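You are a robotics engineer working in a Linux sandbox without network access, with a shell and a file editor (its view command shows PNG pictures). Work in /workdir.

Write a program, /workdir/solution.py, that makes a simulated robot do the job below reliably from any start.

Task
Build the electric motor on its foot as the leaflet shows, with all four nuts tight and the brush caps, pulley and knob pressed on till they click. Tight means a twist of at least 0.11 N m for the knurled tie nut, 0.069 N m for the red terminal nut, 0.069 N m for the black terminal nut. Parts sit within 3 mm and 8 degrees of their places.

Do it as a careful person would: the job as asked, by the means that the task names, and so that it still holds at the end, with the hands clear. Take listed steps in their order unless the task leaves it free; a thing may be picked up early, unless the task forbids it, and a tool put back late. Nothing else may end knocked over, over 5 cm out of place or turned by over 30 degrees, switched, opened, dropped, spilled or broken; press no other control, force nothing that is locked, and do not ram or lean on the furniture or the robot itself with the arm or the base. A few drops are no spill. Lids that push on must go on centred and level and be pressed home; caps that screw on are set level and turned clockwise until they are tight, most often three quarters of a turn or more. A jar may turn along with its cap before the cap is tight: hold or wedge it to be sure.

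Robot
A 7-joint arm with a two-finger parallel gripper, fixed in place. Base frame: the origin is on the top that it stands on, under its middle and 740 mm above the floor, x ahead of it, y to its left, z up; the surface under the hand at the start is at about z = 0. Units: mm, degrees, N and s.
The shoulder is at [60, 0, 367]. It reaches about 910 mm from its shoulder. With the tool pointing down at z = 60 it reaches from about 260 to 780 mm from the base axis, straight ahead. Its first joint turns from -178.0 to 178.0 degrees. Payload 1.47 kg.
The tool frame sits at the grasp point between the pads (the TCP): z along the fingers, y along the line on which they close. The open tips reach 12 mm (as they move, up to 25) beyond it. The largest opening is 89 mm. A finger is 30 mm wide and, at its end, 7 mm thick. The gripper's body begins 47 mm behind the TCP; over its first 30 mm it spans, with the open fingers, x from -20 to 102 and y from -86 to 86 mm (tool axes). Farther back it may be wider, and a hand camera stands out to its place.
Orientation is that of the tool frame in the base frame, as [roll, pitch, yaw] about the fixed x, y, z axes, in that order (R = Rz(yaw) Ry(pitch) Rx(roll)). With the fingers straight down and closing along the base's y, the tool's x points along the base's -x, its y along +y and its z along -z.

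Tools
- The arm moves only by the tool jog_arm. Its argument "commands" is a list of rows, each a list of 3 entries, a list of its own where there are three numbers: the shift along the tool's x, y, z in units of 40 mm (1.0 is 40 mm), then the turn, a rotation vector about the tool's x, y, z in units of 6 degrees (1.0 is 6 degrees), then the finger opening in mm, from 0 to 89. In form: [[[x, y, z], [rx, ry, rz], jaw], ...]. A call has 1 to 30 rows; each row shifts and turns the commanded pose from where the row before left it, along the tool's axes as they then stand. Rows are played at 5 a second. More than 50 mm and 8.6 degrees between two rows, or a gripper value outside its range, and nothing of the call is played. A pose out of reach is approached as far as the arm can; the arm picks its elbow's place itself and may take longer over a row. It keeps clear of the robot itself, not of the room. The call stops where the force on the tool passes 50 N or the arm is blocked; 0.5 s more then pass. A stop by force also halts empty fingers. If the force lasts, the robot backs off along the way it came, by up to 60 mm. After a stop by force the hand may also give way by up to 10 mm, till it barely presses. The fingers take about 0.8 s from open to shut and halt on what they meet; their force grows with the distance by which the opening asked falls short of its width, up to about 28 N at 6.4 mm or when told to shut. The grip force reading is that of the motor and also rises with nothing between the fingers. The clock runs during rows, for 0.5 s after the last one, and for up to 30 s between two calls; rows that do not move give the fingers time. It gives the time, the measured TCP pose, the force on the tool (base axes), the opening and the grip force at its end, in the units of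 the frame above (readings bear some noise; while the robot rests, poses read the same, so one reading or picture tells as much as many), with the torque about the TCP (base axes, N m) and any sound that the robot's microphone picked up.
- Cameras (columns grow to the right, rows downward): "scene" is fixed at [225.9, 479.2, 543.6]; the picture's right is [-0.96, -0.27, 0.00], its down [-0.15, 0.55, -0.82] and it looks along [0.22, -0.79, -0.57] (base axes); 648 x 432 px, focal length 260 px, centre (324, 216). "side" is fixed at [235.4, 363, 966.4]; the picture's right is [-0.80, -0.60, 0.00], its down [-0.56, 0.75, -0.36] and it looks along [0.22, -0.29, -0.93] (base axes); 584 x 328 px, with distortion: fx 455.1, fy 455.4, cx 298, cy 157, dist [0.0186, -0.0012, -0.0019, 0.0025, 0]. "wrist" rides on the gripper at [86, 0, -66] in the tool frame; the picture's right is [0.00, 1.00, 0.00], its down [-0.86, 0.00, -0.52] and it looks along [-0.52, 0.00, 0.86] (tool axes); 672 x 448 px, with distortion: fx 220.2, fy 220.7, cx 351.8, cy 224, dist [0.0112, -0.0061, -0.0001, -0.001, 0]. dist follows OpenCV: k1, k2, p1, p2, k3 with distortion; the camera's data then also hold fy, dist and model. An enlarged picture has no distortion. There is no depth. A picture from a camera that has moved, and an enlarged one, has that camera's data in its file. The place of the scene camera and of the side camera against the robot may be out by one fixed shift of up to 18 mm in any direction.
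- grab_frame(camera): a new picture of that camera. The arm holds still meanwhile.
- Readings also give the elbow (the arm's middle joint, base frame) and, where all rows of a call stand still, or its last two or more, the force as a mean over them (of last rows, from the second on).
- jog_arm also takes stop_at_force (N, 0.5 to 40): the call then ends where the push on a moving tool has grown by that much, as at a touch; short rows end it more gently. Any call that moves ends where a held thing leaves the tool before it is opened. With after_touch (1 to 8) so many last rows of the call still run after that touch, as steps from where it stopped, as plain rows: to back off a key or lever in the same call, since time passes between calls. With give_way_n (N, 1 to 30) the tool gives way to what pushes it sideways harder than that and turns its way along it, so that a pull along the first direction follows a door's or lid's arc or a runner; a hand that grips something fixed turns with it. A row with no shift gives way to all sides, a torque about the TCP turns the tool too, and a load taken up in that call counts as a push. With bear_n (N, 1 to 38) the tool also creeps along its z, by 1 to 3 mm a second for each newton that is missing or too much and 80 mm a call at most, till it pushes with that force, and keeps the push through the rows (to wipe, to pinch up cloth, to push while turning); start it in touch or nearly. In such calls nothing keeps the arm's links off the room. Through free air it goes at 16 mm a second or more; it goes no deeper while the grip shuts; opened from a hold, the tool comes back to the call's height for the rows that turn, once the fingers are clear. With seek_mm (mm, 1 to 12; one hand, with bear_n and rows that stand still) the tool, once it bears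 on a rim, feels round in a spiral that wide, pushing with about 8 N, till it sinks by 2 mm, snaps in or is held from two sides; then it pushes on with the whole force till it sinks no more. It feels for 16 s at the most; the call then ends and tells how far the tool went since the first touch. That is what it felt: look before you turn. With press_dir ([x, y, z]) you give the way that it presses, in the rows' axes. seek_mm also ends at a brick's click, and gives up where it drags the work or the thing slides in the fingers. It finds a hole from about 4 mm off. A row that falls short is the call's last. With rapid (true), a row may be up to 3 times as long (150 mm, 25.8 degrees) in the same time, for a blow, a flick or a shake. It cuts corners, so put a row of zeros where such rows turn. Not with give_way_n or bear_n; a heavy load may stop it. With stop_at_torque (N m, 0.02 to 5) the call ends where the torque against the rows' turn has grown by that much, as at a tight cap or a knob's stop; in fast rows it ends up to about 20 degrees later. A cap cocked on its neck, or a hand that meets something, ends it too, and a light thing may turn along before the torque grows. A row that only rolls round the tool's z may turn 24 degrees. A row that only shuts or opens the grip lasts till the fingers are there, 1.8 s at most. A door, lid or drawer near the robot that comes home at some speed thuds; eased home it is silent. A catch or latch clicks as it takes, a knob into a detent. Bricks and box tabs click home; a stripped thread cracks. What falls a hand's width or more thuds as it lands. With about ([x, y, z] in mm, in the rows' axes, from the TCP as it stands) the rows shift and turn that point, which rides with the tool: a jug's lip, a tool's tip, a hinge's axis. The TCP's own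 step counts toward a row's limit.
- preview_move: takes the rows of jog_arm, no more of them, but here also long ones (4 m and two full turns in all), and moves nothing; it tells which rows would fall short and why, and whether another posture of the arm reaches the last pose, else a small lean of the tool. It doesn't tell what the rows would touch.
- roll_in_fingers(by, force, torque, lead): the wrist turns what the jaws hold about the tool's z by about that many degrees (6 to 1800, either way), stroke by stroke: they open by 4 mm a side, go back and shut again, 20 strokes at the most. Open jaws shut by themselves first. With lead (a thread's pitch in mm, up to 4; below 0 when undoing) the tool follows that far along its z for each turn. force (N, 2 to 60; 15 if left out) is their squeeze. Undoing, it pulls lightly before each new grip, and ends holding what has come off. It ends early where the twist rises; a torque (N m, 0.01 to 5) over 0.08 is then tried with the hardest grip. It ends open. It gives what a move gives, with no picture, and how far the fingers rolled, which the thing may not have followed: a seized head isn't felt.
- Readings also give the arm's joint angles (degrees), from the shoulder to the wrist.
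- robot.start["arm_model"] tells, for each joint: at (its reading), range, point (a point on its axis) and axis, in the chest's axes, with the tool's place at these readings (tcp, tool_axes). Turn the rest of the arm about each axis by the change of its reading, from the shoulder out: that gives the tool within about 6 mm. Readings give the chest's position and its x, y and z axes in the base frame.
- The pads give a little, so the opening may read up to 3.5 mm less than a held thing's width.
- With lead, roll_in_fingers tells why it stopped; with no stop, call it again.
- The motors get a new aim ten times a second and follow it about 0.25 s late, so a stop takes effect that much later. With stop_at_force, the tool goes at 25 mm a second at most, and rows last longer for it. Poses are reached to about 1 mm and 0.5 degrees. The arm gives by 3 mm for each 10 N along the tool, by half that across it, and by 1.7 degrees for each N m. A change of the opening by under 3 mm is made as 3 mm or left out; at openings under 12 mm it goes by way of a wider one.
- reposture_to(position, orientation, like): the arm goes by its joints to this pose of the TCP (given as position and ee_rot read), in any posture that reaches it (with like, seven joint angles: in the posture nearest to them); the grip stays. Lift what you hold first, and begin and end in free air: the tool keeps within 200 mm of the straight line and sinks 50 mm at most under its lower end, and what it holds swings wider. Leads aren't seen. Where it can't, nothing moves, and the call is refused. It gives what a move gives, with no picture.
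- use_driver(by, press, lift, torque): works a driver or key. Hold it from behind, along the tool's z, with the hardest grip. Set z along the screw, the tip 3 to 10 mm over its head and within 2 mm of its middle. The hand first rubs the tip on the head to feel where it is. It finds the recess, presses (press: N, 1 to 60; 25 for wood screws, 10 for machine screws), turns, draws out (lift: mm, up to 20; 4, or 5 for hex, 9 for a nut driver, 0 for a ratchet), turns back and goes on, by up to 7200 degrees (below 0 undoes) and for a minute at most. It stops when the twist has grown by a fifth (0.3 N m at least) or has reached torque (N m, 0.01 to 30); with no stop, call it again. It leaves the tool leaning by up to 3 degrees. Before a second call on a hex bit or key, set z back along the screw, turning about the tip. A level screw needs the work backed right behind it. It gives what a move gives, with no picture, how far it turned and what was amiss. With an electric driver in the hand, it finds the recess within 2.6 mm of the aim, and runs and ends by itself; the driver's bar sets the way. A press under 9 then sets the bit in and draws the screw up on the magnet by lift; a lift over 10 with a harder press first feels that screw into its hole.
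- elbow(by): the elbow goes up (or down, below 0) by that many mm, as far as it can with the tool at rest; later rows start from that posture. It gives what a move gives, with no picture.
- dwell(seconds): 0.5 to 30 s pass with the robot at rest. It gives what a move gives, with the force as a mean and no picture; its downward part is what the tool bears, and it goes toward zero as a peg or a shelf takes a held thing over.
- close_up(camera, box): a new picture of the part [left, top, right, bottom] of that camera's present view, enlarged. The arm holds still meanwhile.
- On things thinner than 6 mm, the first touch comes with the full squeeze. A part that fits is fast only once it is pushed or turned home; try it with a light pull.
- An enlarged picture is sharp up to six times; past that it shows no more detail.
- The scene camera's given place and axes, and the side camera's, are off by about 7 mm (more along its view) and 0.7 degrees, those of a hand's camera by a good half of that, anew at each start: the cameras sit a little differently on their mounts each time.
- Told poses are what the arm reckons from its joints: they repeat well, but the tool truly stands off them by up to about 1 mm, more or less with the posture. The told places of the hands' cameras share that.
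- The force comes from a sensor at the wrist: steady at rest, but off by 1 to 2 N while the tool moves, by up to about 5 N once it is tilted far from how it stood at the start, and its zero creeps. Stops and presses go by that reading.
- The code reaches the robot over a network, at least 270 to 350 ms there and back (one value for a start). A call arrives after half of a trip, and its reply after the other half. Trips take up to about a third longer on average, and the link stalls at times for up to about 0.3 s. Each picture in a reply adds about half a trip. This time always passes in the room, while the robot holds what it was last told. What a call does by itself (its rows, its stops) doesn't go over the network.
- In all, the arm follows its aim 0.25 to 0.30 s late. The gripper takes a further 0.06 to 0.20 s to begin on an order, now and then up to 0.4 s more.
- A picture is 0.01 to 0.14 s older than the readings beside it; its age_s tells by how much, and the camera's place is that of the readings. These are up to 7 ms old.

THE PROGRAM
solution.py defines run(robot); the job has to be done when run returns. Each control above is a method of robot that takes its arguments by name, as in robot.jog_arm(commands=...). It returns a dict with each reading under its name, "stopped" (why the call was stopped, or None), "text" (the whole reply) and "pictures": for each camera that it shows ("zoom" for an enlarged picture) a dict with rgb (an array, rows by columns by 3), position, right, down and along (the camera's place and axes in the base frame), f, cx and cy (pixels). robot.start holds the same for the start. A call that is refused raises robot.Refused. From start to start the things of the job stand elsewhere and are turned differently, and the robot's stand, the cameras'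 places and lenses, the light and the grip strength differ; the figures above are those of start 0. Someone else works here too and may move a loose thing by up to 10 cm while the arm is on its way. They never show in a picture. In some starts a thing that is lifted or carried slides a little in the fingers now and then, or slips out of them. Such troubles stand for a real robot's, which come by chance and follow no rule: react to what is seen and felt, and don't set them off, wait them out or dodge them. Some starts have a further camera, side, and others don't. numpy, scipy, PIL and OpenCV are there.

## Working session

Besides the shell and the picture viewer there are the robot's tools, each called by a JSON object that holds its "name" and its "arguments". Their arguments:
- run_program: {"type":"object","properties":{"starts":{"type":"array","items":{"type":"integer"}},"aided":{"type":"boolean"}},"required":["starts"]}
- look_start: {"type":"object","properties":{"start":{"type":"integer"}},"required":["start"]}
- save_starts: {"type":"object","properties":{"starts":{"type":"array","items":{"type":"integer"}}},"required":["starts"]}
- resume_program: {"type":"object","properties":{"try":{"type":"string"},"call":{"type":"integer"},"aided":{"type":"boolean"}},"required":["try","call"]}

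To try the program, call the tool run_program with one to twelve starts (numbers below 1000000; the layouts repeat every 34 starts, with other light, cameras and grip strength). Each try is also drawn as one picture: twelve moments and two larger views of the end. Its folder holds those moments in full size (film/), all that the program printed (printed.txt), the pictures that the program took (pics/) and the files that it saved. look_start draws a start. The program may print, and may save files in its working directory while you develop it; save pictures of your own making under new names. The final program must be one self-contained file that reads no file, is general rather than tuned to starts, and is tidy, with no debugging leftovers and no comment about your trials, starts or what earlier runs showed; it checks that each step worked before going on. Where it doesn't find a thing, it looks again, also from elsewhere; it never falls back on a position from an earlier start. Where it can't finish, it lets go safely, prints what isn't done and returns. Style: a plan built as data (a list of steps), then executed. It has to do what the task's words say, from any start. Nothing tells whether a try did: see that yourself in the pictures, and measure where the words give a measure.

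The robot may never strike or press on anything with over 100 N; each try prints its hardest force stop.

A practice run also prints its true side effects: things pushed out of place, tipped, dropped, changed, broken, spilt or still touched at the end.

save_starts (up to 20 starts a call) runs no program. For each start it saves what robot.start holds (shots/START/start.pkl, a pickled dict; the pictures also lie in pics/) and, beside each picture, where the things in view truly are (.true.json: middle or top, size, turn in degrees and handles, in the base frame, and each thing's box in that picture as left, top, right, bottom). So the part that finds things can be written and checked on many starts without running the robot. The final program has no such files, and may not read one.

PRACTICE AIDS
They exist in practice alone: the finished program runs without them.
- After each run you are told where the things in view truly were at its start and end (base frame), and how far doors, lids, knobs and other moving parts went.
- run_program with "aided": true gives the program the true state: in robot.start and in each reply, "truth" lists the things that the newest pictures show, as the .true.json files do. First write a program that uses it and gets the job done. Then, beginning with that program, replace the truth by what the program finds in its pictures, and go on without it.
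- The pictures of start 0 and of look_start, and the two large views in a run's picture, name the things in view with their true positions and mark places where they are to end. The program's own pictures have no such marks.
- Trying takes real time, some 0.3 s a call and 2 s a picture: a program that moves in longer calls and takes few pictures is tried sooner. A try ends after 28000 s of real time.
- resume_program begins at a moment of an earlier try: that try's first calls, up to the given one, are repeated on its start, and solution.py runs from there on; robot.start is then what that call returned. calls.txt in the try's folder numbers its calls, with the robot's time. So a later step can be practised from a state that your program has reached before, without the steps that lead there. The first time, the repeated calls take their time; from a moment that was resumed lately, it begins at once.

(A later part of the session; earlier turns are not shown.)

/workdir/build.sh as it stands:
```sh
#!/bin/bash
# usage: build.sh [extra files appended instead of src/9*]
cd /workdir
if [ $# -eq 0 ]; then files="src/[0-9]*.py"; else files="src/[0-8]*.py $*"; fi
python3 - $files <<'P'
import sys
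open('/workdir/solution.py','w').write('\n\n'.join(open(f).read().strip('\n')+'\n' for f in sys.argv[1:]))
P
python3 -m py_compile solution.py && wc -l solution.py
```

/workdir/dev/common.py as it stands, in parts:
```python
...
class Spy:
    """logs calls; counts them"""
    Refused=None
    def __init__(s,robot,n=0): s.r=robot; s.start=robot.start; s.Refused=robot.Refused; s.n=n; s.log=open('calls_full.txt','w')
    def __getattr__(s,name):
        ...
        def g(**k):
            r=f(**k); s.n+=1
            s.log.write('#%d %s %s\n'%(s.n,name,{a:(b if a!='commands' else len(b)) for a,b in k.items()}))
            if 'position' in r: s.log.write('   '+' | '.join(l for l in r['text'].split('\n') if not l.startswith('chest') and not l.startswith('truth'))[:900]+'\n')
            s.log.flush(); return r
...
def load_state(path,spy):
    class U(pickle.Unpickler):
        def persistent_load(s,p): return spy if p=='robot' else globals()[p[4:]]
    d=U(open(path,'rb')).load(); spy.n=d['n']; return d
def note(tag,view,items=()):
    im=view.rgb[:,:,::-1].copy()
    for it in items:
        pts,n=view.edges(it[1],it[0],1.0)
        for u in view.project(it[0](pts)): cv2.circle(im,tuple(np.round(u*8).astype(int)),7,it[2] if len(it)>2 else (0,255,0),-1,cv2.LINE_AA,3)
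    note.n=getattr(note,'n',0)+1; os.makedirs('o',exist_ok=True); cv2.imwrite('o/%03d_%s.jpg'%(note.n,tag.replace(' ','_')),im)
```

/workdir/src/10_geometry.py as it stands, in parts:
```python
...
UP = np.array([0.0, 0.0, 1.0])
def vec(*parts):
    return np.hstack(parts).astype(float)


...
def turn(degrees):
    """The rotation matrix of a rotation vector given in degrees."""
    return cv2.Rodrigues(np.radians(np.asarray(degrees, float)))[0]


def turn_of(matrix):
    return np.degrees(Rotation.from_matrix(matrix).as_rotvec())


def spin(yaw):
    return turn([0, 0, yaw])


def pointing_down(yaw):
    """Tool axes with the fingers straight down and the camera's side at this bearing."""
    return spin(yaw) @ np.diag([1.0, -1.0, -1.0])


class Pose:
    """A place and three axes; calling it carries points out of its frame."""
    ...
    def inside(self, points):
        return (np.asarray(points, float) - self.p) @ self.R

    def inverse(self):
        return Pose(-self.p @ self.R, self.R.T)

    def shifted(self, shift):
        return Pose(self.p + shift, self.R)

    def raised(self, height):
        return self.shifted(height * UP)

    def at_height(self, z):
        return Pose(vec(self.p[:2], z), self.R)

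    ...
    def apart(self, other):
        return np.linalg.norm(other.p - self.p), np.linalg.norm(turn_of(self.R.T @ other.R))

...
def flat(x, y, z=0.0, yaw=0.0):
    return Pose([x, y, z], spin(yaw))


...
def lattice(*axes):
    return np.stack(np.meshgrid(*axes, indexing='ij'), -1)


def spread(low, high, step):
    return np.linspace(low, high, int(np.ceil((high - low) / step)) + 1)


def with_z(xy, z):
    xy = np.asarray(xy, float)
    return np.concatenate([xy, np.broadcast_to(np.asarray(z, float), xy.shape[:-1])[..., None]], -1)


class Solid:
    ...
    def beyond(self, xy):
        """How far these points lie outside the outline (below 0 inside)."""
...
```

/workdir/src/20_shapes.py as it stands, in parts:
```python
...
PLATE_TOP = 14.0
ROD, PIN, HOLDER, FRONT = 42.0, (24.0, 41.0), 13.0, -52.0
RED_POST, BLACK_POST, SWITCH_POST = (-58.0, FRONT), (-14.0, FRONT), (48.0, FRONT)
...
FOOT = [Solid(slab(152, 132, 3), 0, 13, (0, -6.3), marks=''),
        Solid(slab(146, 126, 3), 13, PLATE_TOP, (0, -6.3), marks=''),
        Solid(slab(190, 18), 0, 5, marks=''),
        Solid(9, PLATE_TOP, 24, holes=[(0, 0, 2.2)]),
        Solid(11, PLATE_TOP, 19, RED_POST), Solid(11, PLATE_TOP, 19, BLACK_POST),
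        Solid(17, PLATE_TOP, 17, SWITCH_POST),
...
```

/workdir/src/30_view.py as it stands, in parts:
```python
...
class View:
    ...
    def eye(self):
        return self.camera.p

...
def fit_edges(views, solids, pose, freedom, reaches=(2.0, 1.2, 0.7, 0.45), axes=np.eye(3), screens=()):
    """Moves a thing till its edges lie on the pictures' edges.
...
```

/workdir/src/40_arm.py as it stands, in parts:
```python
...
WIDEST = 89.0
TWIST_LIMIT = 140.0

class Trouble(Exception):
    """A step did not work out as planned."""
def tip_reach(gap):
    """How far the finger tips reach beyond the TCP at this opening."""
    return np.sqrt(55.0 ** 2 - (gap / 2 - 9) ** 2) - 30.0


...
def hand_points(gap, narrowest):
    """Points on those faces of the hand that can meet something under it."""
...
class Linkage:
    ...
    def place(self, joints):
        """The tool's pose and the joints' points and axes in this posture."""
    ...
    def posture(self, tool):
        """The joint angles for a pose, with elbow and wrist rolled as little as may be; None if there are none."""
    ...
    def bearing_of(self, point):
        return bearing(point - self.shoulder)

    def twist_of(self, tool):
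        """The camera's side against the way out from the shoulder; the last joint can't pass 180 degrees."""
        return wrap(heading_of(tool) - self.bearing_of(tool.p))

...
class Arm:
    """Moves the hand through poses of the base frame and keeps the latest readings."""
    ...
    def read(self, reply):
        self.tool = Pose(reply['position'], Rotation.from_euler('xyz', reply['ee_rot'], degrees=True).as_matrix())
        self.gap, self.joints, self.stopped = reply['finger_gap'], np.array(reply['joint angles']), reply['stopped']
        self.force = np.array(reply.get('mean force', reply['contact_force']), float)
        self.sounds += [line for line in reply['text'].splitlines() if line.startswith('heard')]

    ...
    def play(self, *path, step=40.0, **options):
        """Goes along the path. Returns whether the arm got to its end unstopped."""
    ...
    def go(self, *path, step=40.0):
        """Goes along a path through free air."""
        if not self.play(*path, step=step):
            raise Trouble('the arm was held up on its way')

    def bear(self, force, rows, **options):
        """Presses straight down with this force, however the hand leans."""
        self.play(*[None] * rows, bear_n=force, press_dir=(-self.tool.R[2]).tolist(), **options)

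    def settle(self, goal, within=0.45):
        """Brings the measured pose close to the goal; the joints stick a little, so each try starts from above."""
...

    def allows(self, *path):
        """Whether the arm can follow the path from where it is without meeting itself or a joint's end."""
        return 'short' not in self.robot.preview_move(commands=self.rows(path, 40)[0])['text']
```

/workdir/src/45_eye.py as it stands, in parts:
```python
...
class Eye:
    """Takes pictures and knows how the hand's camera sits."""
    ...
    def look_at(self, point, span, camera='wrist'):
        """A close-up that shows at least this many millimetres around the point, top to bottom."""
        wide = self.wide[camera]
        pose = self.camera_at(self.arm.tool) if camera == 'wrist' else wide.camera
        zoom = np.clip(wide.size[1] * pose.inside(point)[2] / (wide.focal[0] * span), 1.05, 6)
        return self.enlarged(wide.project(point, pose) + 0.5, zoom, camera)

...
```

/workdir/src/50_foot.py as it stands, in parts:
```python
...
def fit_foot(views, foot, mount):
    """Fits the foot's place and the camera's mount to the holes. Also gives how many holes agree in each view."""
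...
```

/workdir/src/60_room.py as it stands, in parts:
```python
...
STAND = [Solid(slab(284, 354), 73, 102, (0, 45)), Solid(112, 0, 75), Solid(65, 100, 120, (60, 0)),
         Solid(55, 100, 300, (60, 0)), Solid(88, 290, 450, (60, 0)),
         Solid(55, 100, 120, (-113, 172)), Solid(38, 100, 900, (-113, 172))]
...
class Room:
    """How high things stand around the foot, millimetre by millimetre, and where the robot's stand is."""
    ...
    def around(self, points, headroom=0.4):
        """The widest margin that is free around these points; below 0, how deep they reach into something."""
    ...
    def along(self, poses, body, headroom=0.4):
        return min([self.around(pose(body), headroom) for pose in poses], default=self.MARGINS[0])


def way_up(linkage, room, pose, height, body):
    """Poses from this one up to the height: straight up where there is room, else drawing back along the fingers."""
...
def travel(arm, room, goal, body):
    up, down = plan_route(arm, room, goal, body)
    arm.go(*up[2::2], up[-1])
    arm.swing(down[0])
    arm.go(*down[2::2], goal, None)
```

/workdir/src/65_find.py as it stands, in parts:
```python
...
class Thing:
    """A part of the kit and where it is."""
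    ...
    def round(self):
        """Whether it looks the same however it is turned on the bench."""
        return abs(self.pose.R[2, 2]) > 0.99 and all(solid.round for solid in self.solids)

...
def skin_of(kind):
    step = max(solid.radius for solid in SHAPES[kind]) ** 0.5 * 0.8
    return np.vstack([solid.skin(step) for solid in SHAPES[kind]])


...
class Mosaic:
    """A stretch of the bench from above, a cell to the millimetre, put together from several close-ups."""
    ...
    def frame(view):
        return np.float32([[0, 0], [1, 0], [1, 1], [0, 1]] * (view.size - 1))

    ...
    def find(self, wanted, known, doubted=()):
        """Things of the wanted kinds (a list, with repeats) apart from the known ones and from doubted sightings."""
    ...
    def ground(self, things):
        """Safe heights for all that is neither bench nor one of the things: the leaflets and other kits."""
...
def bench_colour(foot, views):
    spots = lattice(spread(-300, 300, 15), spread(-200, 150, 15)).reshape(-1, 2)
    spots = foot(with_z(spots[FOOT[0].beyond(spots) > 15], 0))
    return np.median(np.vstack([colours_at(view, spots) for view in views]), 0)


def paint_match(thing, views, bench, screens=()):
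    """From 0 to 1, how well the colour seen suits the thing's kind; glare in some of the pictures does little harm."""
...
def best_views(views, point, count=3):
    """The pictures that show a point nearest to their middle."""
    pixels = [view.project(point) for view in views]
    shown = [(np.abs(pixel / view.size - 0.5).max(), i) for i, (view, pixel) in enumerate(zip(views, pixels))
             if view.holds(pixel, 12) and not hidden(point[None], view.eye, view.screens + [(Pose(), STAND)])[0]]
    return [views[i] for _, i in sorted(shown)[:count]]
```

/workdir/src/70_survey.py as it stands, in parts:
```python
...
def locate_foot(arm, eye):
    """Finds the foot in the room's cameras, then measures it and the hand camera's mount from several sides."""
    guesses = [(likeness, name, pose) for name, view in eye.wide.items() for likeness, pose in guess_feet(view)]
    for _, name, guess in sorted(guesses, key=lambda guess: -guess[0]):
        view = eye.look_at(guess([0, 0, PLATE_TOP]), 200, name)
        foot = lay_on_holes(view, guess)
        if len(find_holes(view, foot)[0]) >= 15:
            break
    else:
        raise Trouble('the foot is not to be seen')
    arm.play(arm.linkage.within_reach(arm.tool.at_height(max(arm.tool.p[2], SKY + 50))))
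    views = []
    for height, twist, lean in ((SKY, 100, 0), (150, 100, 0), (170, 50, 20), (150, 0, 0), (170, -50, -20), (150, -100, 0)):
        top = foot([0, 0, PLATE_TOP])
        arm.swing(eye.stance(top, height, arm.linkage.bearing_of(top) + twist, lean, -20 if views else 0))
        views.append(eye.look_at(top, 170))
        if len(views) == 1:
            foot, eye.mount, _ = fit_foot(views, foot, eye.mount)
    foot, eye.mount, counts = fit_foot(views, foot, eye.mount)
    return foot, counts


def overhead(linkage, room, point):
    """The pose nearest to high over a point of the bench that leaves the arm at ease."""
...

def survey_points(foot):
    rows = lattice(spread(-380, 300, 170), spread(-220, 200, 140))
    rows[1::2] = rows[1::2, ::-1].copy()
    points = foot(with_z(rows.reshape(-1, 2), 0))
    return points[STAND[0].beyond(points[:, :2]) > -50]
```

```bash
cd /workdir
cat > src/25_plan.py <<'E'
# How a part is gripped: across this width, the finger tips this high over its underside (a leaning hand's lower
# corner no lower than floor), closing along this bearing of its own frame (None for round parts).
Grip = namedtuple('Grip', 'width tips floor closing')
GRIPS = {
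    'steel spacer': Grip(13.8, 2, 1.6, None), 'brass spacer': Grip(13.8, 3, 1.6, None),
    'field core': Grip(54, 3, 1.6, 90), 'field coil': Grip(59, 32.5, 32, 0), 'armature': Grip(4, 52, 44, None),
    'brush plate': Grip(48, -3, -7.4, 90), 'tie nut': Grip(19.2, 2, 1.6, None), 'carbon brush': Grip(6, 14, 13, None),
    'brush cap': Grip(14, 4, 2, None), 'pulley': Grip(26, 1.6, 1.6, None), 'red nut': Grip(19.4, 2.5, 1.6, None),
    'black nut': Grip(19.4, 2.5, 1.6, None), 'switch wheel': Grip(13.6, 4.2, 4, None),
    'switch knob': Grip(16, 2.5, 1.6, None),
}

# ---------------------------------------------------------------- the plan

# A step sets a part at a place of the foot. Its underside meets the pin or hole at the height entry, is let go at
# rest and ends at seat: by itself, screwed down to a torque (N m), or pressed till it clicks.
Step = namedtuple('Step', 'part at entry rest seat torque click', defaults=(0, False))
PLAN = [
    Step('steel spacer', (-ROD, 0), 75, 14, 14),
    Step('steel spacer', (ROD, 0), 75, 14, 14),
    Step('field core', (0, 0), 75, 26, 26),
    Step('brass spacer', (-ROD, 0), 75, 44, 44),
    Step('brass spacer', (ROD, 0), 75, 44, 44),
    Step('field coil', (0, PIN[1]), 34, 14, 14),
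    Step('armature', (0, 0), 34, 16, 16),
    Step('brush plate', (0, 0), 102, 60, 60),
    Step('tie nut', (-ROD, 0), 75, 68, 63, torque=0.15),
    Step('tie nut', (ROD, 0), 75, 68, 63, torque=0.15),
    Step('carbon brush', (0, HOLDER), 71, 60, 55.6),
    Step('carbon brush', (0, -HOLDER), 71, 60, 55.6),
    Step('brush cap', (0, HOLDER), 79.6, 67.2, 66, click=True),
    Step('brush cap', (0, -HOLDER), 79.6, 67.2, 66, click=True),
    Step('pulley', (0, 0), 102, 93.5, 92.3, click=True),
    Step('black nut', BLACK_POST, 26, 24, 19, torque=0.11),
    Step('red nut', RED_POST, 26, 24, 19, torque=0.11),
    Step('switch wheel', SWITCH_POST, 38, 17, 17),
    Step('switch knob', SWITCH_POST, 38, 30.4, 29.3, click=True),
]
E
python3 - <<'E'
p='src/70_survey.py'; s=open(p).read()
s=s.replace('''    foot, eye.mount, counts = fit_foot(views, foot, eye.mount)
    return foot, counts
''','''    foot, eye.mount, _ = fit_foot(views, foot, eye.mount)
    return foot, views
''')
s=s[:s.index('def survey_points')]+'''class Bench:
    """What stands where, kept up to date by looking."""

    WHOLE = lattice(spread(-380, 300, 170), spread(-220, 200, 140))
    KIT = [step.part for step in PLAN] + ['brush block', 'spare block']

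    def __init__(self, arm, eye):
        self.arm, self.eye, self.loose, self.built, self.doubted = arm, eye, [], [], []
        self.foot, views = locate_foot(arm, eye)
        tiles = self.tiles(self.WHOLE)
        views += best_views(tiles, self.foot([0, 0, PLATE_TOP]), 6)
        self.foot, eye.mount, counts = fit_foot(views, self.foot, eye.mount)
        if sum(count > 30 for count in counts) < 5:
            raise Trouble('the foot could not be measured')
        for view in tiles:
            view.camera = view.told * eye.mount
        self.colour = bench_colour(self.foot, tiles)
        mosaic = Mosaic(self.foot, tiles, self.colour)
        self.take_stock(mosaic)
        self.ground = mosaic.ground(self.loose)

    def tiles(self, grid):
        """Close-ups from high above of the bench around these points of the foot's frame."""
        room, tiles = Room(self.foot), []
        points = self.foot(with_z(np.vstack([row[::(-1) ** i] for i, row in enumerate(grid)]), 0))
        for point in points[STAND[0].beyond(points[:, :2]) > -50]:
            try:
                travel(self.arm, room, overhead(self.arm.linkage, room, point), hand_points(WIDEST, WIDEST))
            except Trouble as trouble:
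                print(f'A look is left out: {trouble}.')
                continue
            tiles.append(self.eye.look_at(point, 260))
        if not tiles:
            raise Trouble('the bench cannot be looked at')
        return tiles

    def missing(self):
        kinds = list(self.KIT)
        for thing in self.loose + self.built:
            if thing.kind in kinds:
                kinds.remove(thing.kind)
        return kinds

    def take_stock(self, mosaic):
        """Adds the missing things that the mosaic shows."""
        wanted = [kind for kind in self.missing() if kind != 'carbon brush']
        for thing in mosaic.find(wanted, self.loose + self.built, self.doubted):
            self.loose.append(thing)
            if thing.kind == 'brush block':
                self.loose += [Thing('carbon brush', thing.pose * flat(x, 0, 4)) for x in (-19, 19)]

    def bodies(self, but=None):
        return [(self.foot, FOOT)] + [thing.body for thing in self.loose + self.built if thing is not but]

    def room(self, but=None):
        return Room(self.foot, self.ground, self.bodies(but))

    def screens(self, thing):
        """The bodies that might hide a part of this thing."""
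        return [(pose, solids) for pose, solids in self.bodies(thing) if np.linalg.norm(pose.p - thing.pose.p) < 170]

    def picture_of(self, thing, margin=22):
        return self.eye.look_at(thing.middle, 1.2 * np.ptp(skin_of(thing.kind), axis=0).max() + margin)

    def fit(self, thing, view, freedom, reach, axes=np.eye(3)):
        reaches = [size for size in (6, 4, 2.5, 1.5, 1, 0.6, 0.4) if size <= reach]
        return fit_edges([view], thing.solids, thing.pose, freedom, reaches, axes, self.screens(thing))
'''
open(p,'w').write(s)
p='src/40_arm.py'; s=open(p).read()
s=s.replace("TWIST_LIMIT = 140.0","TWIST_LIMIT = 160.0")
s=s[:s.index("    def allows")].rstrip('\n')+'\n'
open(p,'w').write(s)
E
cat > src/75_grasp.py <<'E'
# ---------------------------------------------------------------- choosing grips

CRAMP = {12: 0, 6: 1, 3: 4, 1.5: 12, 0: 40}
OPEN_TO_TAKE, OPEN_TO_LEAVE = 14, 6


def hand_on(kind, heading, lean=0, aside=0):
    """The tool's pose in a part's frame. A leaning hand holds the part near the lower corner of its pads."""
    grip, side = GRIPS[kind], 1 if lean >= 0 else -1
    sine, cosine = np.sin(np.radians(abs(lean))), np.cos(np.radians(lean))
    corner_height = max(grip.floor, grip.tips - 16 * sine)
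    corner_past = np.clip((grip.tips + 2.5 - corner_height) * cosine / max(sine, 1e-6), 4.5, max(16 * cosine, 4.5))
    axes = pointing_down(heading) @ turn([0, lean, 0])
    corner = (aside - side * corner_past) * spin(heading)[:, 0] + corner_height * UP
    return Pose(corner - axes @ [-side * 16, 0, tip_reach(grip.width)], axes)


def hand_around(kind, opening):
    width = GRIPS[kind].width
    return hand_points(round(width + opening), round(width))


def awkwardness(linkage, room, tool, body):
    """How cramped, twisted or stretched the arm is at a pose; infinite where it can't be."""
    twist, slack = abs(linkage.twist_of(tool)), min(linkage.slack(tool) + linkage.slack(tool.raised(25)))
    if twist > TWIST_LIMIT or slack < 4 or tool.lean < 115:
        return np.inf
    return CRAMP.get(room.around(tool(body)), np.inf) + max(twist - 100, 0) / 10 + twist / 200 + max(20 - slack, 0) / 3


def turned_poses(kind, pose):
    """The poses in which a part looks as it does in this one."""
    yaws = range(0, 360, 10) if GRIPS[kind].closing is None else (0,) if kind == 'field core' else (0, 180)
    return [pose * flat(0, 0, 0, yaw) for yaw in yaws]


def easiest_goal(linkage, room, kind, grip, goals):
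    """Of the part's goal poses, the one that suits a hand which holds it at grip (its pose in the tool's frame)."""
    body, hand = hand_around(kind, OPEN_TO_LEAVE), grip.inverse()
    costs = [awkwardness(linkage, room, goal * hand, body) for goal in goals]
    return min(costs), goals[int(np.argmin(costs))]


def choose_grip(linkage, room, thing, goals):
    """The tool's pose in the thing's frame that serves best to take it and to set it at one of the goals."""
    kind, closing = thing.kind, GRIPS[thing.kind].closing
    body, best, best_hand = hand_around(kind, OPEN_TO_TAKE), np.inf, None
    styles = [(0, 0), (0, 8), (0, -8)] + [(sign * lean, 0) for lean in (10, 20, 28, 36, 45, 54) for sign in (1, -1)]
    for lean, aside in styles:
        penalty, goal_cost = 0.5 * abs(lean) + 0.25 * abs(aside), None
        for heading in range(0, 360, 10) if closing is None else (closing - 90, closing + 90):
            if penalty >= best:
                break
            hand = hand_on(kind, heading, lean, aside)
            tool = thing.pose * hand
            cost = penalty + awkwardness(linkage, room, tool, body)
            if cost >= best:
                continue
            if goal_cost is None or closing is not None:
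                goal_cost = easiest_goal(linkage, room, kind, hand.inverse(), goals)[0]
            if cost + goal_cost < best and linkage.posture(tool) is not None:
                if room.along(way_up(linkage, room, tool, tool.p[2] + 120, body), body) >= 0:
                    best, best_hand = cost + goal_cost, hand
    return best_hand


def choose_stroke(linkage, room, kind, pose):
    """The poses of the longest clockwise stroke that the hand has room for around a nut."""
    body, best, outward = hand_around(kind, OPEN_TO_LEAVE), (0, None), linkage.bearing_of(pose.p)
    for aside in (0, 8, -8):
        hands = [Pose(pose.p) * hand_on(kind, outward + twist, 0, aside) for twist in range(135, -136, -5)]
        margins = np.array([room.around(hand(body)) for hand in hands])
        for margin, worth in ((3, 1.0), (1.5, 0.6)):
            for span, in ndimage.find_objects(ndimage.label(margins >= margin)[0]):
                first = int(np.clip(len(hands) // 2 - 18, span.start, max(span.start, span.stop - 37)))
                stroke = hands[first:min(span.stop, first + 37)]
                merit = min(len(stroke), 20) * worth * (0.6 if aside else 1) + 0.01 * len(stroke)
                if merit > best[0] and len(stroke) > 4:
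                    best = merit, stroke
    if best[1] is None:
        raise Trouble('there is no room to turn it')
    return best[1]


def choose_push(linkage, room, top):
    """The pose in which the shut finger tips rest on this point."""
    tools = [Pose(top + spin(heading) @ [aside, 0, tip_reach(0)], pointing_down(heading))
             for aside in (0, 8, -8) for heading in range(0, 360, 10)]
    costs = [awkwardness(linkage, room, tool, hand_points(0, 0)) + np.linalg.norm((tool.p - top)[:2]) / 4 for tool in tools]
    if np.isinf(min(costs)):
        raise Trouble('there is no room to press it')
    return tools[int(np.argmin(costs))]
E
cat > src/80_fitter.py <<'E'
# ---------------------------------------------------------------- the handwork

class Fitter:
    """Carries out the steps of the plan."""

    def __init__(self, arm, bench):
        self.arm, self.bench, self.linkage = arm, bench, arm.linkage
        self.held = self.grip = self.first_sight = None

    def carry_out(self, step):
        part = self.choose(step)
        self.arm.sounds.clear()
        self.pick(part, self.goals(step))
        self.insert(step)
        self.check(part, step, step.rest if step.torque or step.click else step.seat)
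        if step.torque:
            self.screw(part, step)
        if step.click:
            self.press(part, step)
        if step.torque or step.click:
            self.check(part, step, step.seat)

    def goals(self, step):
        return turned_poses(step.part, self.bench.foot * flat(*step.at, step.rest))

    def choose(self, step):
        things = [thing for thing in self.bench.loose if thing.kind == step.part]
        if not things:
            raise Trouble('it is not to be seen')
        return min(things, key=lambda thing: np.linalg.norm(thing.pose.p - self.bench.foot.p))

    def pick(self, thing, goals):
        arm, bench, width = self.arm, self.bench, GRIPS[thing.kind].width
        room, body = bench.room(thing), hand_around(thing.kind, OPEN_TO_TAKE)
        hand = choose_grip(self.linkage, room, thing, goals)
        if hand is None:
            raise Trouble('there is no room to take it')
        tool = thing.pose * hand
        clear = max(35, thing.pose(skin_of(thing.kind))[:, 2].max() - tool(body)[:, 2].min() + 10)
        arm.go(width + OPEN_TO_TAKE)
        travel(arm, bench.room(), way_up(self.linkage, room, tool, tool.p[2] + clear, body)[-1], body)
        view, turning = bench.picture_of(thing, 30), 0 if thing.round else 5
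        fit = bench.fit(thing, view, [3, 3, 0, 0, 0, turning], 4)
        if fit.support < 0.4:
            raise Trouble('it is not where it was')
        thing.pose = fit.pose
        tool = thing.pose * hand
        way = way_up(self.linkage, room, tool, tool.p[2] + clear, body)[::-1]
        arm.go(way[0], None)
        if not arm.play(*way[1:], tool, None, step=4, stop_at_force=6):
            raise Trouble('the fingers met something')
        arm.settle(tool, 0.6)
        arm.go(max(width - 8, 0), None)
        if abs(arm.gap - width) > 2.5:
            raise Trouble('the fingers did not close on it')
        view = bench.picture_of(thing)
        thing.pose = bench.fit(thing, view, [1, 1, 0, 0, 0, turning], 1.5).pose
        self.held, self.grip = thing, arm.tool.inverse() * thing.pose
        self.first_sight = self.sight_in_hand(view, 1.5).pose
        arm.go(arm.aim.raised(12), step=4)

    def sight_in_hand(self, view, reach):
        """The held part's pose in the tool's frame as one picture has it: good for changes, less so as such."""
        self.held.pose = self.arm.tool * self.grip
        fit = self.bench.fit(self.held, view, [3, 0.5, 3, 0, 6, 0], reach, self.arm.tool.R)
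        return fit._replace(pose=self.arm.tool.inverse() * fit.pose)

    def check_hold(self):
        self.held.pose = self.arm.tool * self.grip
        if abs(self.arm.gap - GRIPS[self.held.kind].width) > 2.5:
            raise Trouble('it slipped out of the fingers')
        fit = self.sight_in_hand(self.bench.picture_of(self.held), 2.5)
        shift, angle = fit.pose.apart(self.first_sight)
        if fit.support < 0.3 or shift > 1 or angle > 2:
            raise Trouble('it slid in the fingers')

    def height(self):
        return (self.arm.tool * self.grip).p[2]

    def insert(self, step):
        arm, bench, part = self.arm, self.bench, self.held
        room = bench.room(part)
        goal = easiest_goal(self.linkage, room, part.kind, self.grip, self.goals(step))[1]
        tool, way_in = goal * self.grip.inverse(), step.entry - step.rest
        body = np.vstack([hand_around(part.kind, 1), self.grip(skin_of(part.kind))])
        travel(arm, room, tool.raised(way_in + 20), body)
        self.check_hold()
        tip = next((thing.pose([0, 0, 86]) for thing in bench.built if thing.kind == 'armature'), None)
        if part.kind == 'brush plate':
            self.thread(tool.shifted(vec((tip - goal.p)[:2], way_in - 6)), 6, 0)
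            arm.go(tool.raised(way_in - 8), step=1)
            self.thread(tool, None, 1.5)
        else:
            self.thread(tool, way_in, 1.5 if step.torque or step.click or step.rest == step.seat else 0)
        arm.go(GRIPS[part.kind].width + OPEN_TO_LEAVE, None)
        self.held, part.pose = None, goal
        bench.loose.remove(part)
        bench.built.append(part)
        arm.go(arm.aim.raised(max(30, skin_of(part.kind)[:, 2].max() - GRIPS[part.kind].floor + 10)), None, step=12)

    def thread(self, tool, way_in, beyond):
        """Lowers the held part to where the tool has this pose, feeling for the hole wherever it stops short."""
        arm = self.arm
        if way_in is not None:
            arm.go(tool.raised(way_in + 4), None, step=6)
            arm.settle(tool.raised(way_in + 4))
        for attempt in range(4):
            arm.play(arm.aim.at_height(tool.p[2] - beyond), None, step=1, stop_at_force=4)
            if arm.tool.p[2] < tool.p[2] + 1.2:
                return
            if attempt < 3:
                arm.bear(4, 3, seek_mm=2 + attempt)
        raise Trouble('it does not go on')

    def check(self, part, step, height):
        """Looks whether the part sits at its place."""
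        part.pose = part.pose.at_height(height)
        tilting = 3 if part.kind == 'armature' else 0
        fit = self.bench.fit(part, self.bench.picture_of(part), [0.3, 0.3, 2, tilting, tilting, 0], 4 if tilting else 2.5)
        if fit.support < 0.3 or fit.pose.apart(part.pose)[0] > 2.5:
            raise Trouble('it does not sit at its place')
        if tilting:
            part.pose = fit.pose

    def screw(self, nut, step):
        """Turns the nut down stroke by stroke, till two strokes in a row end at the torque."""
        arm, bench = self.arm, self.bench
        stroke = choose_stroke(self.linkage, bench.room(nut), nut.kind, nut.pose.at_height(step.seat))
        travel(arm, bench.room(), stroke[0].raised(25), hand_around(nut.kind, OPEN_TO_LEAVE))
        if not arm.play(stroke[0], None, step=4, stop_at_force=6):
            raise Trouble('the fingers met something')
        turned, stops, opening = 0, 0, arm.jaw
        while stops < 2:
            if turned > 4000:
                raise Trouble('it does not get tight')
            arm.go(0, None)
            arm.play(*stroke[1::1 if stops else 2], stop_at_torque=step.torque)
            stops = stops + 1 if arm.stopped else 0
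            reached = int(np.argmin([hand.apart(arm.tool)[1] for hand in stroke]))
            turned += 5 * max(reached, 1)
            arm.go(opening, *stroke[:reached][::-2], stroke[0])
        arm.go(arm.aim.raised(30), None, step=12)

    def press(self, part, step):
        """Presses on the part's top with the shut finger tips, harder and harder, till it clicks."""
        arm, bench = self.arm, self.bench
        tool = choose_push(self.linkage, bench.room(part), part.pose([0, 0, skin_of(part.kind)[:, 2].max()]))
        arm.go(0)
        travel(arm, bench.room(), tool.raised(25), hand_points(0, 0))
        arm.go(tool.raised(5), None, step=6)
        arm.play(tool.raised(-4), step=1, stop_at_force=4)
        if not arm.stopped:
            raise Trouble('the fingers found nothing to press')
        for force in (12, 18, 24, 30, 36):
            if not any('snap' in sound for sound in arm.sounds):
                arm.bear(force, 8)
        arm.go(arm.aim.raised(5), arm.aim.raised(20), GRIPS[part.kind].width + OPEN_TO_LEAVE, None, step=6)
        if not any('snap' in sound for sound in arm.sounds):
            raise Trouble('it does not click')
E
cat > src/90_main.py <<'E'
def run(robot):
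    arm, done = Arm(robot), 0
    try:
        fitter = Fitter(arm, Bench(arm, Eye(robot, arm)))
        for step in PLAN:
            fitter.carry_out(step)
            done += 1
        print('The motor is built.')
    except Trouble as trouble:
        print(f'Stopped: {trouble}. Not done: {", ".join(step.part for step in PLAN[done:])}.')
E
cat > dev/hooks.py <<'E'
# dev hooks: log to trace.txt, overlays to o/, states for resuming
import traceback
_T=open('trace.txt','w'); _S={}
def tr(*a):
    print('#%d t%d'%(_S['spy'].n,_S['spy'].t),*[np.round(x,2) if isinstance(x,(float,np.floating,np.ndarray)) else x for x in a],file=_T); _T.flush()
def hook(cls,name,before=None,after=None):
    f=getattr(cls,name) if cls else globals()[name]
    def g(*a,**k):
        if before: before(*a,**k)
        r=f(*a,**k)
        if after: after(r,*a,**k)
        return r
    if cls: setattr(cls,name,g)
    else: globals()[name]=g
def _fit(r,b,thing,view,freedom,reach,axes=np.eye(3)):
    who=sys._getframe(2).f_code.co_name
    note('%s_%s'%(thing.kind,who),view,[(r.pose,thing.solids)])
    tr('  fit',who,'o%03d'%note.n,'sup',r.support,'n',r.seen,'d',(r.pose.p-thing.pose.p)@axes,turn_of(r.pose.R@thing.pose.R.T)@axes,'paint',float(paint_match(Thing(thing.kind,r.pose),[view],b.colour,b.screens(thing))))
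import sys
hook(Bench,'fit',after=_fit)
def _grip(r,linkage,room,thing,goals):
    if r is not None:
        t=thing.pose*r; tr('  grip',thing.kind,'at',room.foot.inside(thing.pose.p).round(),'lean',round(180-r.lean),'world',round(180-t.lean),'twist',round(linkage.twist_of(t)),'margin',room.around(t(hand_around(thing.kind,OPEN_TO_TAKE))),'goal',float(easiest_goal(linkage,room,thing.kind,r.inverse(),goals)[0]),'off',r.p.round(1))
    else: tr('  grip none',thing.kind,room.foot.inside(thing.pose.p).round())
hook(None,'choose_grip',after=_grip)
hook(None,'choose_stroke',after=lambda r,*a:tr('  stroke',5*(len(r)-1)))
def _play(r,arm,*path,**o):
    f=_S.get('fitter')
    if arm.stopped or 'bear_n' in o or not r or o.get('stop_at_force')==4:
        tr('   play',{k:v for k,v in o.items() if k not in('press_dir','step')},'part',f.bench.foot.inside((arm.tool*f.grip).p) if f and f.held else f.bench.foot.inside(arm.tool.p) if f else '','F',arm.force,'gap',arm.gap,str(arm.stopped)[:28],arm.sounds[-1:] or '')
hook(Arm,'play',after=_play)
def _step(f,step):
    _S['fitter']=f; i=PLAN.index(step); tr('STEP',i,step.part,'sounds',f.arm.sounds or '')
    with open(f'state_{i}.pkl','wb') as o: _P(o).dump(dict(f=f,n=_S['spy'].n,i=i))
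class _P(pickle.Pickler):
    def persistent_id(s,o):
        if o is _S['spy']: return 'robot'
        if isinstance(o,type) and o.__module__==Pose.__module__: return 'cls:'+o.__name__
    def reducer_override(s,o):
        if isinstance(o,View): o.tones={}
        return NotImplemented
hook(Fitter,'carry_out',before=_step)
def _trouble(s,*a): Exception.__init__(s,*a); tr('TROUBLE',*a,'in',sys._getframe(1).f_code.co_name,sys._getframe(2).f_code.co_name)
Trouble.__init__=_trouble
def _stock(r,b,m):
    tr('stock missing',b.missing(),'low',[(t.kind,round(float(t.likeness),2),round(t.pose.lean)) for t in b.loose if getattr(t,'likeness',1)<.45 or t.pose.lean>5])
    _S['stock']=_S.get('stock',0)+1
    for v in m.views: v.tones={}
    with open('stock_%d.pkl'%_S['stock'],'wb') as o: _P(o).dump(dict(foot=b.foot,colour=b.colour,mount=b.eye.mount,views=[(v.told.p,v.centre,v.screens) for v in m.views],loose=b.loose,built=b.built))
hook(Bench,'take_stock',after=_stock)
_run=run
def run(robot):
    _S['spy']=spy=Spy(robot)
    if RESUME:
        d=load_state(RESUME,spy); f=d['f']; arm=f.arm; _S['fitter']=f
        if 'EXTRA' in globals(): return EXTRA(f)
        for step in PLAN[d['i']:]: f.carry_out(step)
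        return
    _run(spy)
RESUME=None
E
python3 - <<'E'
p='/workdir/dev/common.py'; s=open(p).read()
s=s.replace("s.n=n; s.log","s.n=n; s.t=0; s.log").replace("r=f(**k); s.n+=1","r=f(**k); s.n+=1; s.t=r.get('time',s.t)")
open(p,'w').write(s)
E
cat > dev.sh <<'E'
#!/bin/bash
# dev build: full program + hooks (+ extra files)
cd /workdir && ./build.sh src/90_main.py dev/common.py dev/hooks.py "$@"
E
chmod +x dev.sh; ./dev.sh
```

```text
1612 solution.py
```

{"name": "run_program", "arguments": {"starts": [34,37,38,43]}}

```text
start 34: the program ran to its end; ended at 202 s after 122 calls; force stops 0; side effects: none; picture: runs/025_start34/film.png
truly, at the start (base frame, mm): steel spacer middle [511.0, 187.0, 6.0], turned -116.0 degrees; brass spacer middle [315.0, 92.0, 8.0], turned 31.0 degrees; steel spacer middle [393.0, 292.0, 6.0], turned 119.0 degrees; brass spacer middle [784.0, 182.0, 8.0], turned 110.0 degrees; field core middle [627.0, 214.0, 9.0], turned -136.0 degrees; field coil middle [453.0, 221.0, 22.0], turned -155.0 degrees; motor armature middle [602.0, 372.0, 43.0], turned 165.0 degrees; brush plate middle [425.0, -96.0, 15.0], turned -143.0 degrees; carbon brush middle [717.0, 141.0, 16.0], turned -153.0 degrees; carbon brush middle [683.0, 124.0, 16.0], turned -153.0 degrees; copper switch wheel middle [635.0, 82.0, 6.0], turned 75.0 degrees; knurled tie nut middle [515.0, -57.0, 5.0], turned -95.0 degrees; knurled tie nut middle [343.0, -189.0, 5.0], turned -62.0 degrees; brush cap middle [370.0, -12.0, 8.0], turned 119.0 degrees; brush cap middle [151.0, -48.0, 8.0], turned -77.0 degrees; teal motor pulley middle [356.0, 206.0, 7.0], turned 145.0 degrees
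truly, at the end (base frame, mm): steel spacer middle [523.0, 103.0, 20.0], turned -147.0 degrees; brass spacer middle [315.0, 92.0, 8.0], turned 31.0 degrees; steel spacer middle [339.0, 282.0, 6.0], turned 136.0 degrees; brass spacer middle [784.0, 182.0, 8.0], turned 110.0 degrees; field core middle [627.0, 214.0, 9.0], turned -136.0 degrees; field coil middle [453.0, 221.0, 22.0], turned -155.0 degrees; motor armature middle [602.0, 372.0, 43.0], turned 165.0 degrees; brush plate middle [425.0, -96.0, 15.0], turned -143.0 degrees; carbon brush middle [717.0, 141.0, 16.0], turned -153.0 degrees; carbon brush middle [683.0, 124.0, 16.0], turned -153.0 degrees; copper switch wheel middle [635.0, 82.0, 6.0], turned 75.0 degrees; knurled tie nut middle [515.0, -57.0, 5.0], turned -95.0 degrees; knurled tie nut middle [343.0, -189.0, 5.0], turned -62.0 degrees; brush cap middle [370.0, -12.0, 8.0], turned 119.0 degrees; brush cap middle [151.0, -48.0, 8.0], turned -77.0 degrees; teal motor pulley middle [356.0, 206.0, 7.0], turned 145.0 degrees
Stopped: it is not where it was. Not done: steel spacer, field core, brass spacer, brass spacer, field coil, armature, brush plate, tie nut, tie nut, carbon brush, carbon brush, brush cap, brush cap, pulley, black nut, red nut, switch wheel, switch knob.

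start 37: the program ran to its end; ended at 264 s after 148 calls; force stops 0; side effects: em core is still touched; picture: runs/025_start37/film.png
truly, at the start (base frame, mm): steel spacer middle [234.0, 556.0, 6.0], turned 174.0 degrees; brass spacer middle [456.0, 718.0, 8.0], turned -60.0 degrees; steel spacer middle [173.0, 392.0, 6.0], turned -1.0 degrees; brass spacer middle [408.0, 629.0, 8.0], turned 174.0 degrees; field core middle [90.0, 592.0, 9.0], turned -177.0 degrees; field coil middle [69.0, 431.0, 22.0], turned -177.0 degrees; motor armature middle [391.0, 423.0, 43.0], turned -105.0 degrees; brush plate middle [358.0, 212.0, 15.0], turned -87.0 degrees; carbon brush middle [379.0, 563.0, 16.0], turned -68.0 degrees; carbon brush middle [393.0, 528.0, 16.0], turned -68.0 degrees; copper switch wheel middle [378.0, 341.0, 6.0], turned -105.0 degrees; knurled tie nut middle [266.0, 256.0, 5.0], turned -166.0 degrees; knurled tie nut middle [255.0, 304.0, 5.0], turned -179.0 degrees; brush cap middle [359.0, 127.0, 8.0], turned -98.0 degrees; brush cap middle [406.0, 481.0, 8.0], turned -115.0 degrees; teal motor pulley middle [275.0, 548.0, 7.0], turned 8.0 degrees
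truly, at the end (base frame, mm): steel spacer middle [297.0, 358.0, 20.0], turned -115.0 degrees; brass spacer middle [456.0, 718.0, 8.0], turned -60.0 degrees; steel spacer middle [297.0, 442.0, 20.0], turned -11.0 degrees; brass spacer middle [408.0, 629.0, 8.0], turned 174.0 degrees; field core middle [310.0, 401.0, 93.0], turned -90.0 degrees; field coil middle [69.0, 431.0, 22.0], turned -177.0 degrees; motor armature middle [391.0, 423.0, 43.0], turned -105.0 degrees; brush plate middle [358.0, 212.0, 15.0], turned -87.0 degrees; carbon brush middle [393.0, 528.0, 16.0], turned -68.0 degrees; copper switch wheel middle [378.0, 341.0, 6.0], turned -105.0 degrees; knurled tie nut middle [266.0, 256.0, 5.0], turned -166.0 degrees; knurled tie nut middle [255.0, 304.0, 5.0], turned -179.0 degrees; brush cap middle [359.0, 127.0, 8.0], turned -98.0 degrees; brush cap middle [406.0, 481.0, 8.0], turned -115.0 degrees; teal motor pulley middle [275.0, 548.0, 7.0], turned 8.0 degrees; cream switch knob middle [191.0, 471.0, 7.0], turned 125.0 degrees
Stopped: it slid in the fingers. Not done: field core, brass spacer, brass spacer, field coil, armature, brush plate, tie nut, tie nut, carbon brush, carbon brush, brush cap, brush cap, pulley, black nut, red nut, switch wheel, switch knob.

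start 38: the program ran to its end; ended at 156 s after 104 calls; force stops 0; side effects: em low1 is still touched; picture: runs/025_start38/film.png
truly, at the start (base frame, mm): steel spacer middle [162.0, 406.0, 6.0], turned 140.0 degrees; brass spacer middle [323.0, 353.0, 8.0], turned 164.0 degrees; steel spacer middle [370.0, 207.0, 6.0], turned 121.0 degrees; brass spacer middle [237.0, 238.0, 8.0], turned 82.0 degrees; field core middle [8.0, 373.0, 9.0], turned 57.0 degrees; field coil middle [257.0, 86.0, 22.0], turned -93.0 degrees; motor armature middle [214.0, 186.0, 43.0], turned 28.0 degrees; brush plate middle [619.0, 273.0, 15.0], turned 24.0 degrees; carbon brush middle [237.0, 353.0, 16.0], turned -37.0 degrees; carbon brush middle [267.0, 330.0, 16.0], turned -37.0 degrees; copper switch wheel middle [607.0, 118.0, 6.0], turned -115.0 degrees; knurled tie nut middle [374.0, 393.0, 5.0], turned 25.0 degrees; knurled tie nut middle [588.0, 195.0, 5.0], turned -73.0 degrees; brush cap middle [398.0, 55.0, 8.0], turned 124.0 degrees; brush cap middle [690.0, 145.0, 8.0], turned -14.0 degrees; teal motor pulley middle [722.0, 381.0, 7.0], turned 179.0 degrees
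truly, at the end (base frame, mm): steel spacer middle [162.0, 406.0, 6.0], turned 140.0 degrees; brass spacer middle [323.0, 353.0, 8.0], turned 164.0 degrees; steel spacer middle [409.0, 297.0, 101.0], turned 91.0 degrees; brass spacer middle [237.0, 238.0, 8.0], turned 82.0 degrees; field core middle [8.0, 373.0, 9.0], turned 57.0 degrees; field coil middle [257.0, 86.0, 22.0], turned -93.0 degrees; motor armature middle [214.0, 186.0, 43.0], turned 28.0 degrees; brush plate middle [619.0, 273.0, 15.0], turned 24.0 degrees; carbon brush middle [237.0, 353.0, 16.0], turned -37.0 degrees; carbon brush middle [267.0, 330.0, 16.0], turned -37.0 degrees; copper switch wheel middle [607.0, 118.0, 6.0], turned -115.0 degrees; knurled tie nut middle [374.0, 393.0, 5.0], turned 25.0 degrees; knurled tie nut middle [588.0, 195.0, 5.0], turned -73.0 degrees; brush cap middle [398.0, 55.0, 8.0], turned 124.0 degrees; brush cap middle [690.0, 145.0, 8.0], turned -14.0 degrees; teal motor pulley middle [722.0, 381.0, 7.0], turned 179.0 degrees
Stopped: it slid in the fingers. Not done: steel spacer, steel spacer, field core, brass spacer, brass spacer, field coil, armature, brush plate, tie nut, tie nut, carbon brush, carbon brush, brush cap, brush cap, pulley, black nut, red nut, switch wheel, switch knob.

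start 43: the program ran to its end; ended at 426 s after 235 calls; force stops 0; side effects: em armature is still touched; picture: runs/025_start43/film.png
truly, at the start (base frame, mm): steel spacer middle [550.0, 360.0, 6.0], turned 137.0 degrees; brass spacer middle [331.0, 195.0, 8.0], turned -124.0 degrees; steel spacer middle [398.0, 61.0, 6.0], turned -49.0 degrees; brass spacer middle [294.0, 8.0, 8.0], turned 85.0 degrees; field core middle [289.0, 272.0, 9.0], turned -8.0 degrees; field coil middle [430.0, 159.0, 22.0], turned 6.0 degrees; motor armature middle [328.0, 141.0, 43.0], turned 62.0 degrees; brush plate middle [696.0, 272.0, 15.0], turned 28.0 degrees; carbon brush middle [387.0, 399.0, 16.0], turned 9.0 degrees; carbon brush middle [425.0, 405.0, 16.0], turned 9.0 degrees; copper switch wheel middle [642.0, 183.0, 6.0], turned -103.0 degrees; knurled tie nut middle [462.0, 110.0, 5.0], turned -13.0 degrees; knurled tie nut middle [417.0, 316.0, 5.0], turned 143.0 degrees; brush cap middle [483.0, 415.0, 8.0], turned -54.0 degrees; brush cap middle [612.0, 73.0, 8.0], turned 59.0 degrees; teal motor pulley middle [605.0, 289.0, 7.0], turned 32.0 degrees
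truly, at the end (base frame, mm): steel spacer middle [458.0, 247.0, 20.0], turned 128.0 degrees; brass spacer middle [458.0, 247.0, 52.0], turned -154.0 degrees; steel spacer middle [542.0, 247.0, 20.0], turned -28.0 degrees; brass spacer middle [542.0, 247.0, 52.0], turned 115.0 degrees; field core middle [500.0, 260.0, 35.0], turned 0.0 degrees; field coil middle [500.0, 288.0, 36.0], turned 0.0 degrees; motor armature middle [500.0, 246.0, 98.0], turned 62.0 degrees; brush plate middle [696.0, 272.0, 15.0], turned 28.0 degrees; carbon brush middle [387.0, 399.0, 16.0], turned 9.0 degrees; carbon brush middle [425.0, 405.0, 16.0], turned 9.0 degrees; copper switch wheel middle [642.0, 183.0, 6.0], turned -103.0 degrees; knurled tie nut middle [462.0, 110.0, 5.0], turned -13.0 degrees; knurled tie nut middle [417.0, 316.0, 5.0], turned 143.0 degrees; brush cap middle [483.0, 415.0, 8.0], turned -54.0 degrees; brush cap middle [612.0, 73.0, 8.0], turned 59.0 degrees; teal motor pulley middle [605.0, 289.0, 7.0], turned 32.0 degrees
Stopped: it slid in the fingers. Not done: armature, brush plate, tie nut, tie nut, carbon brush, carbon brush, brush cap, brush cap, pulley, black nut, red nut, switch wheel, switch knob.
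```

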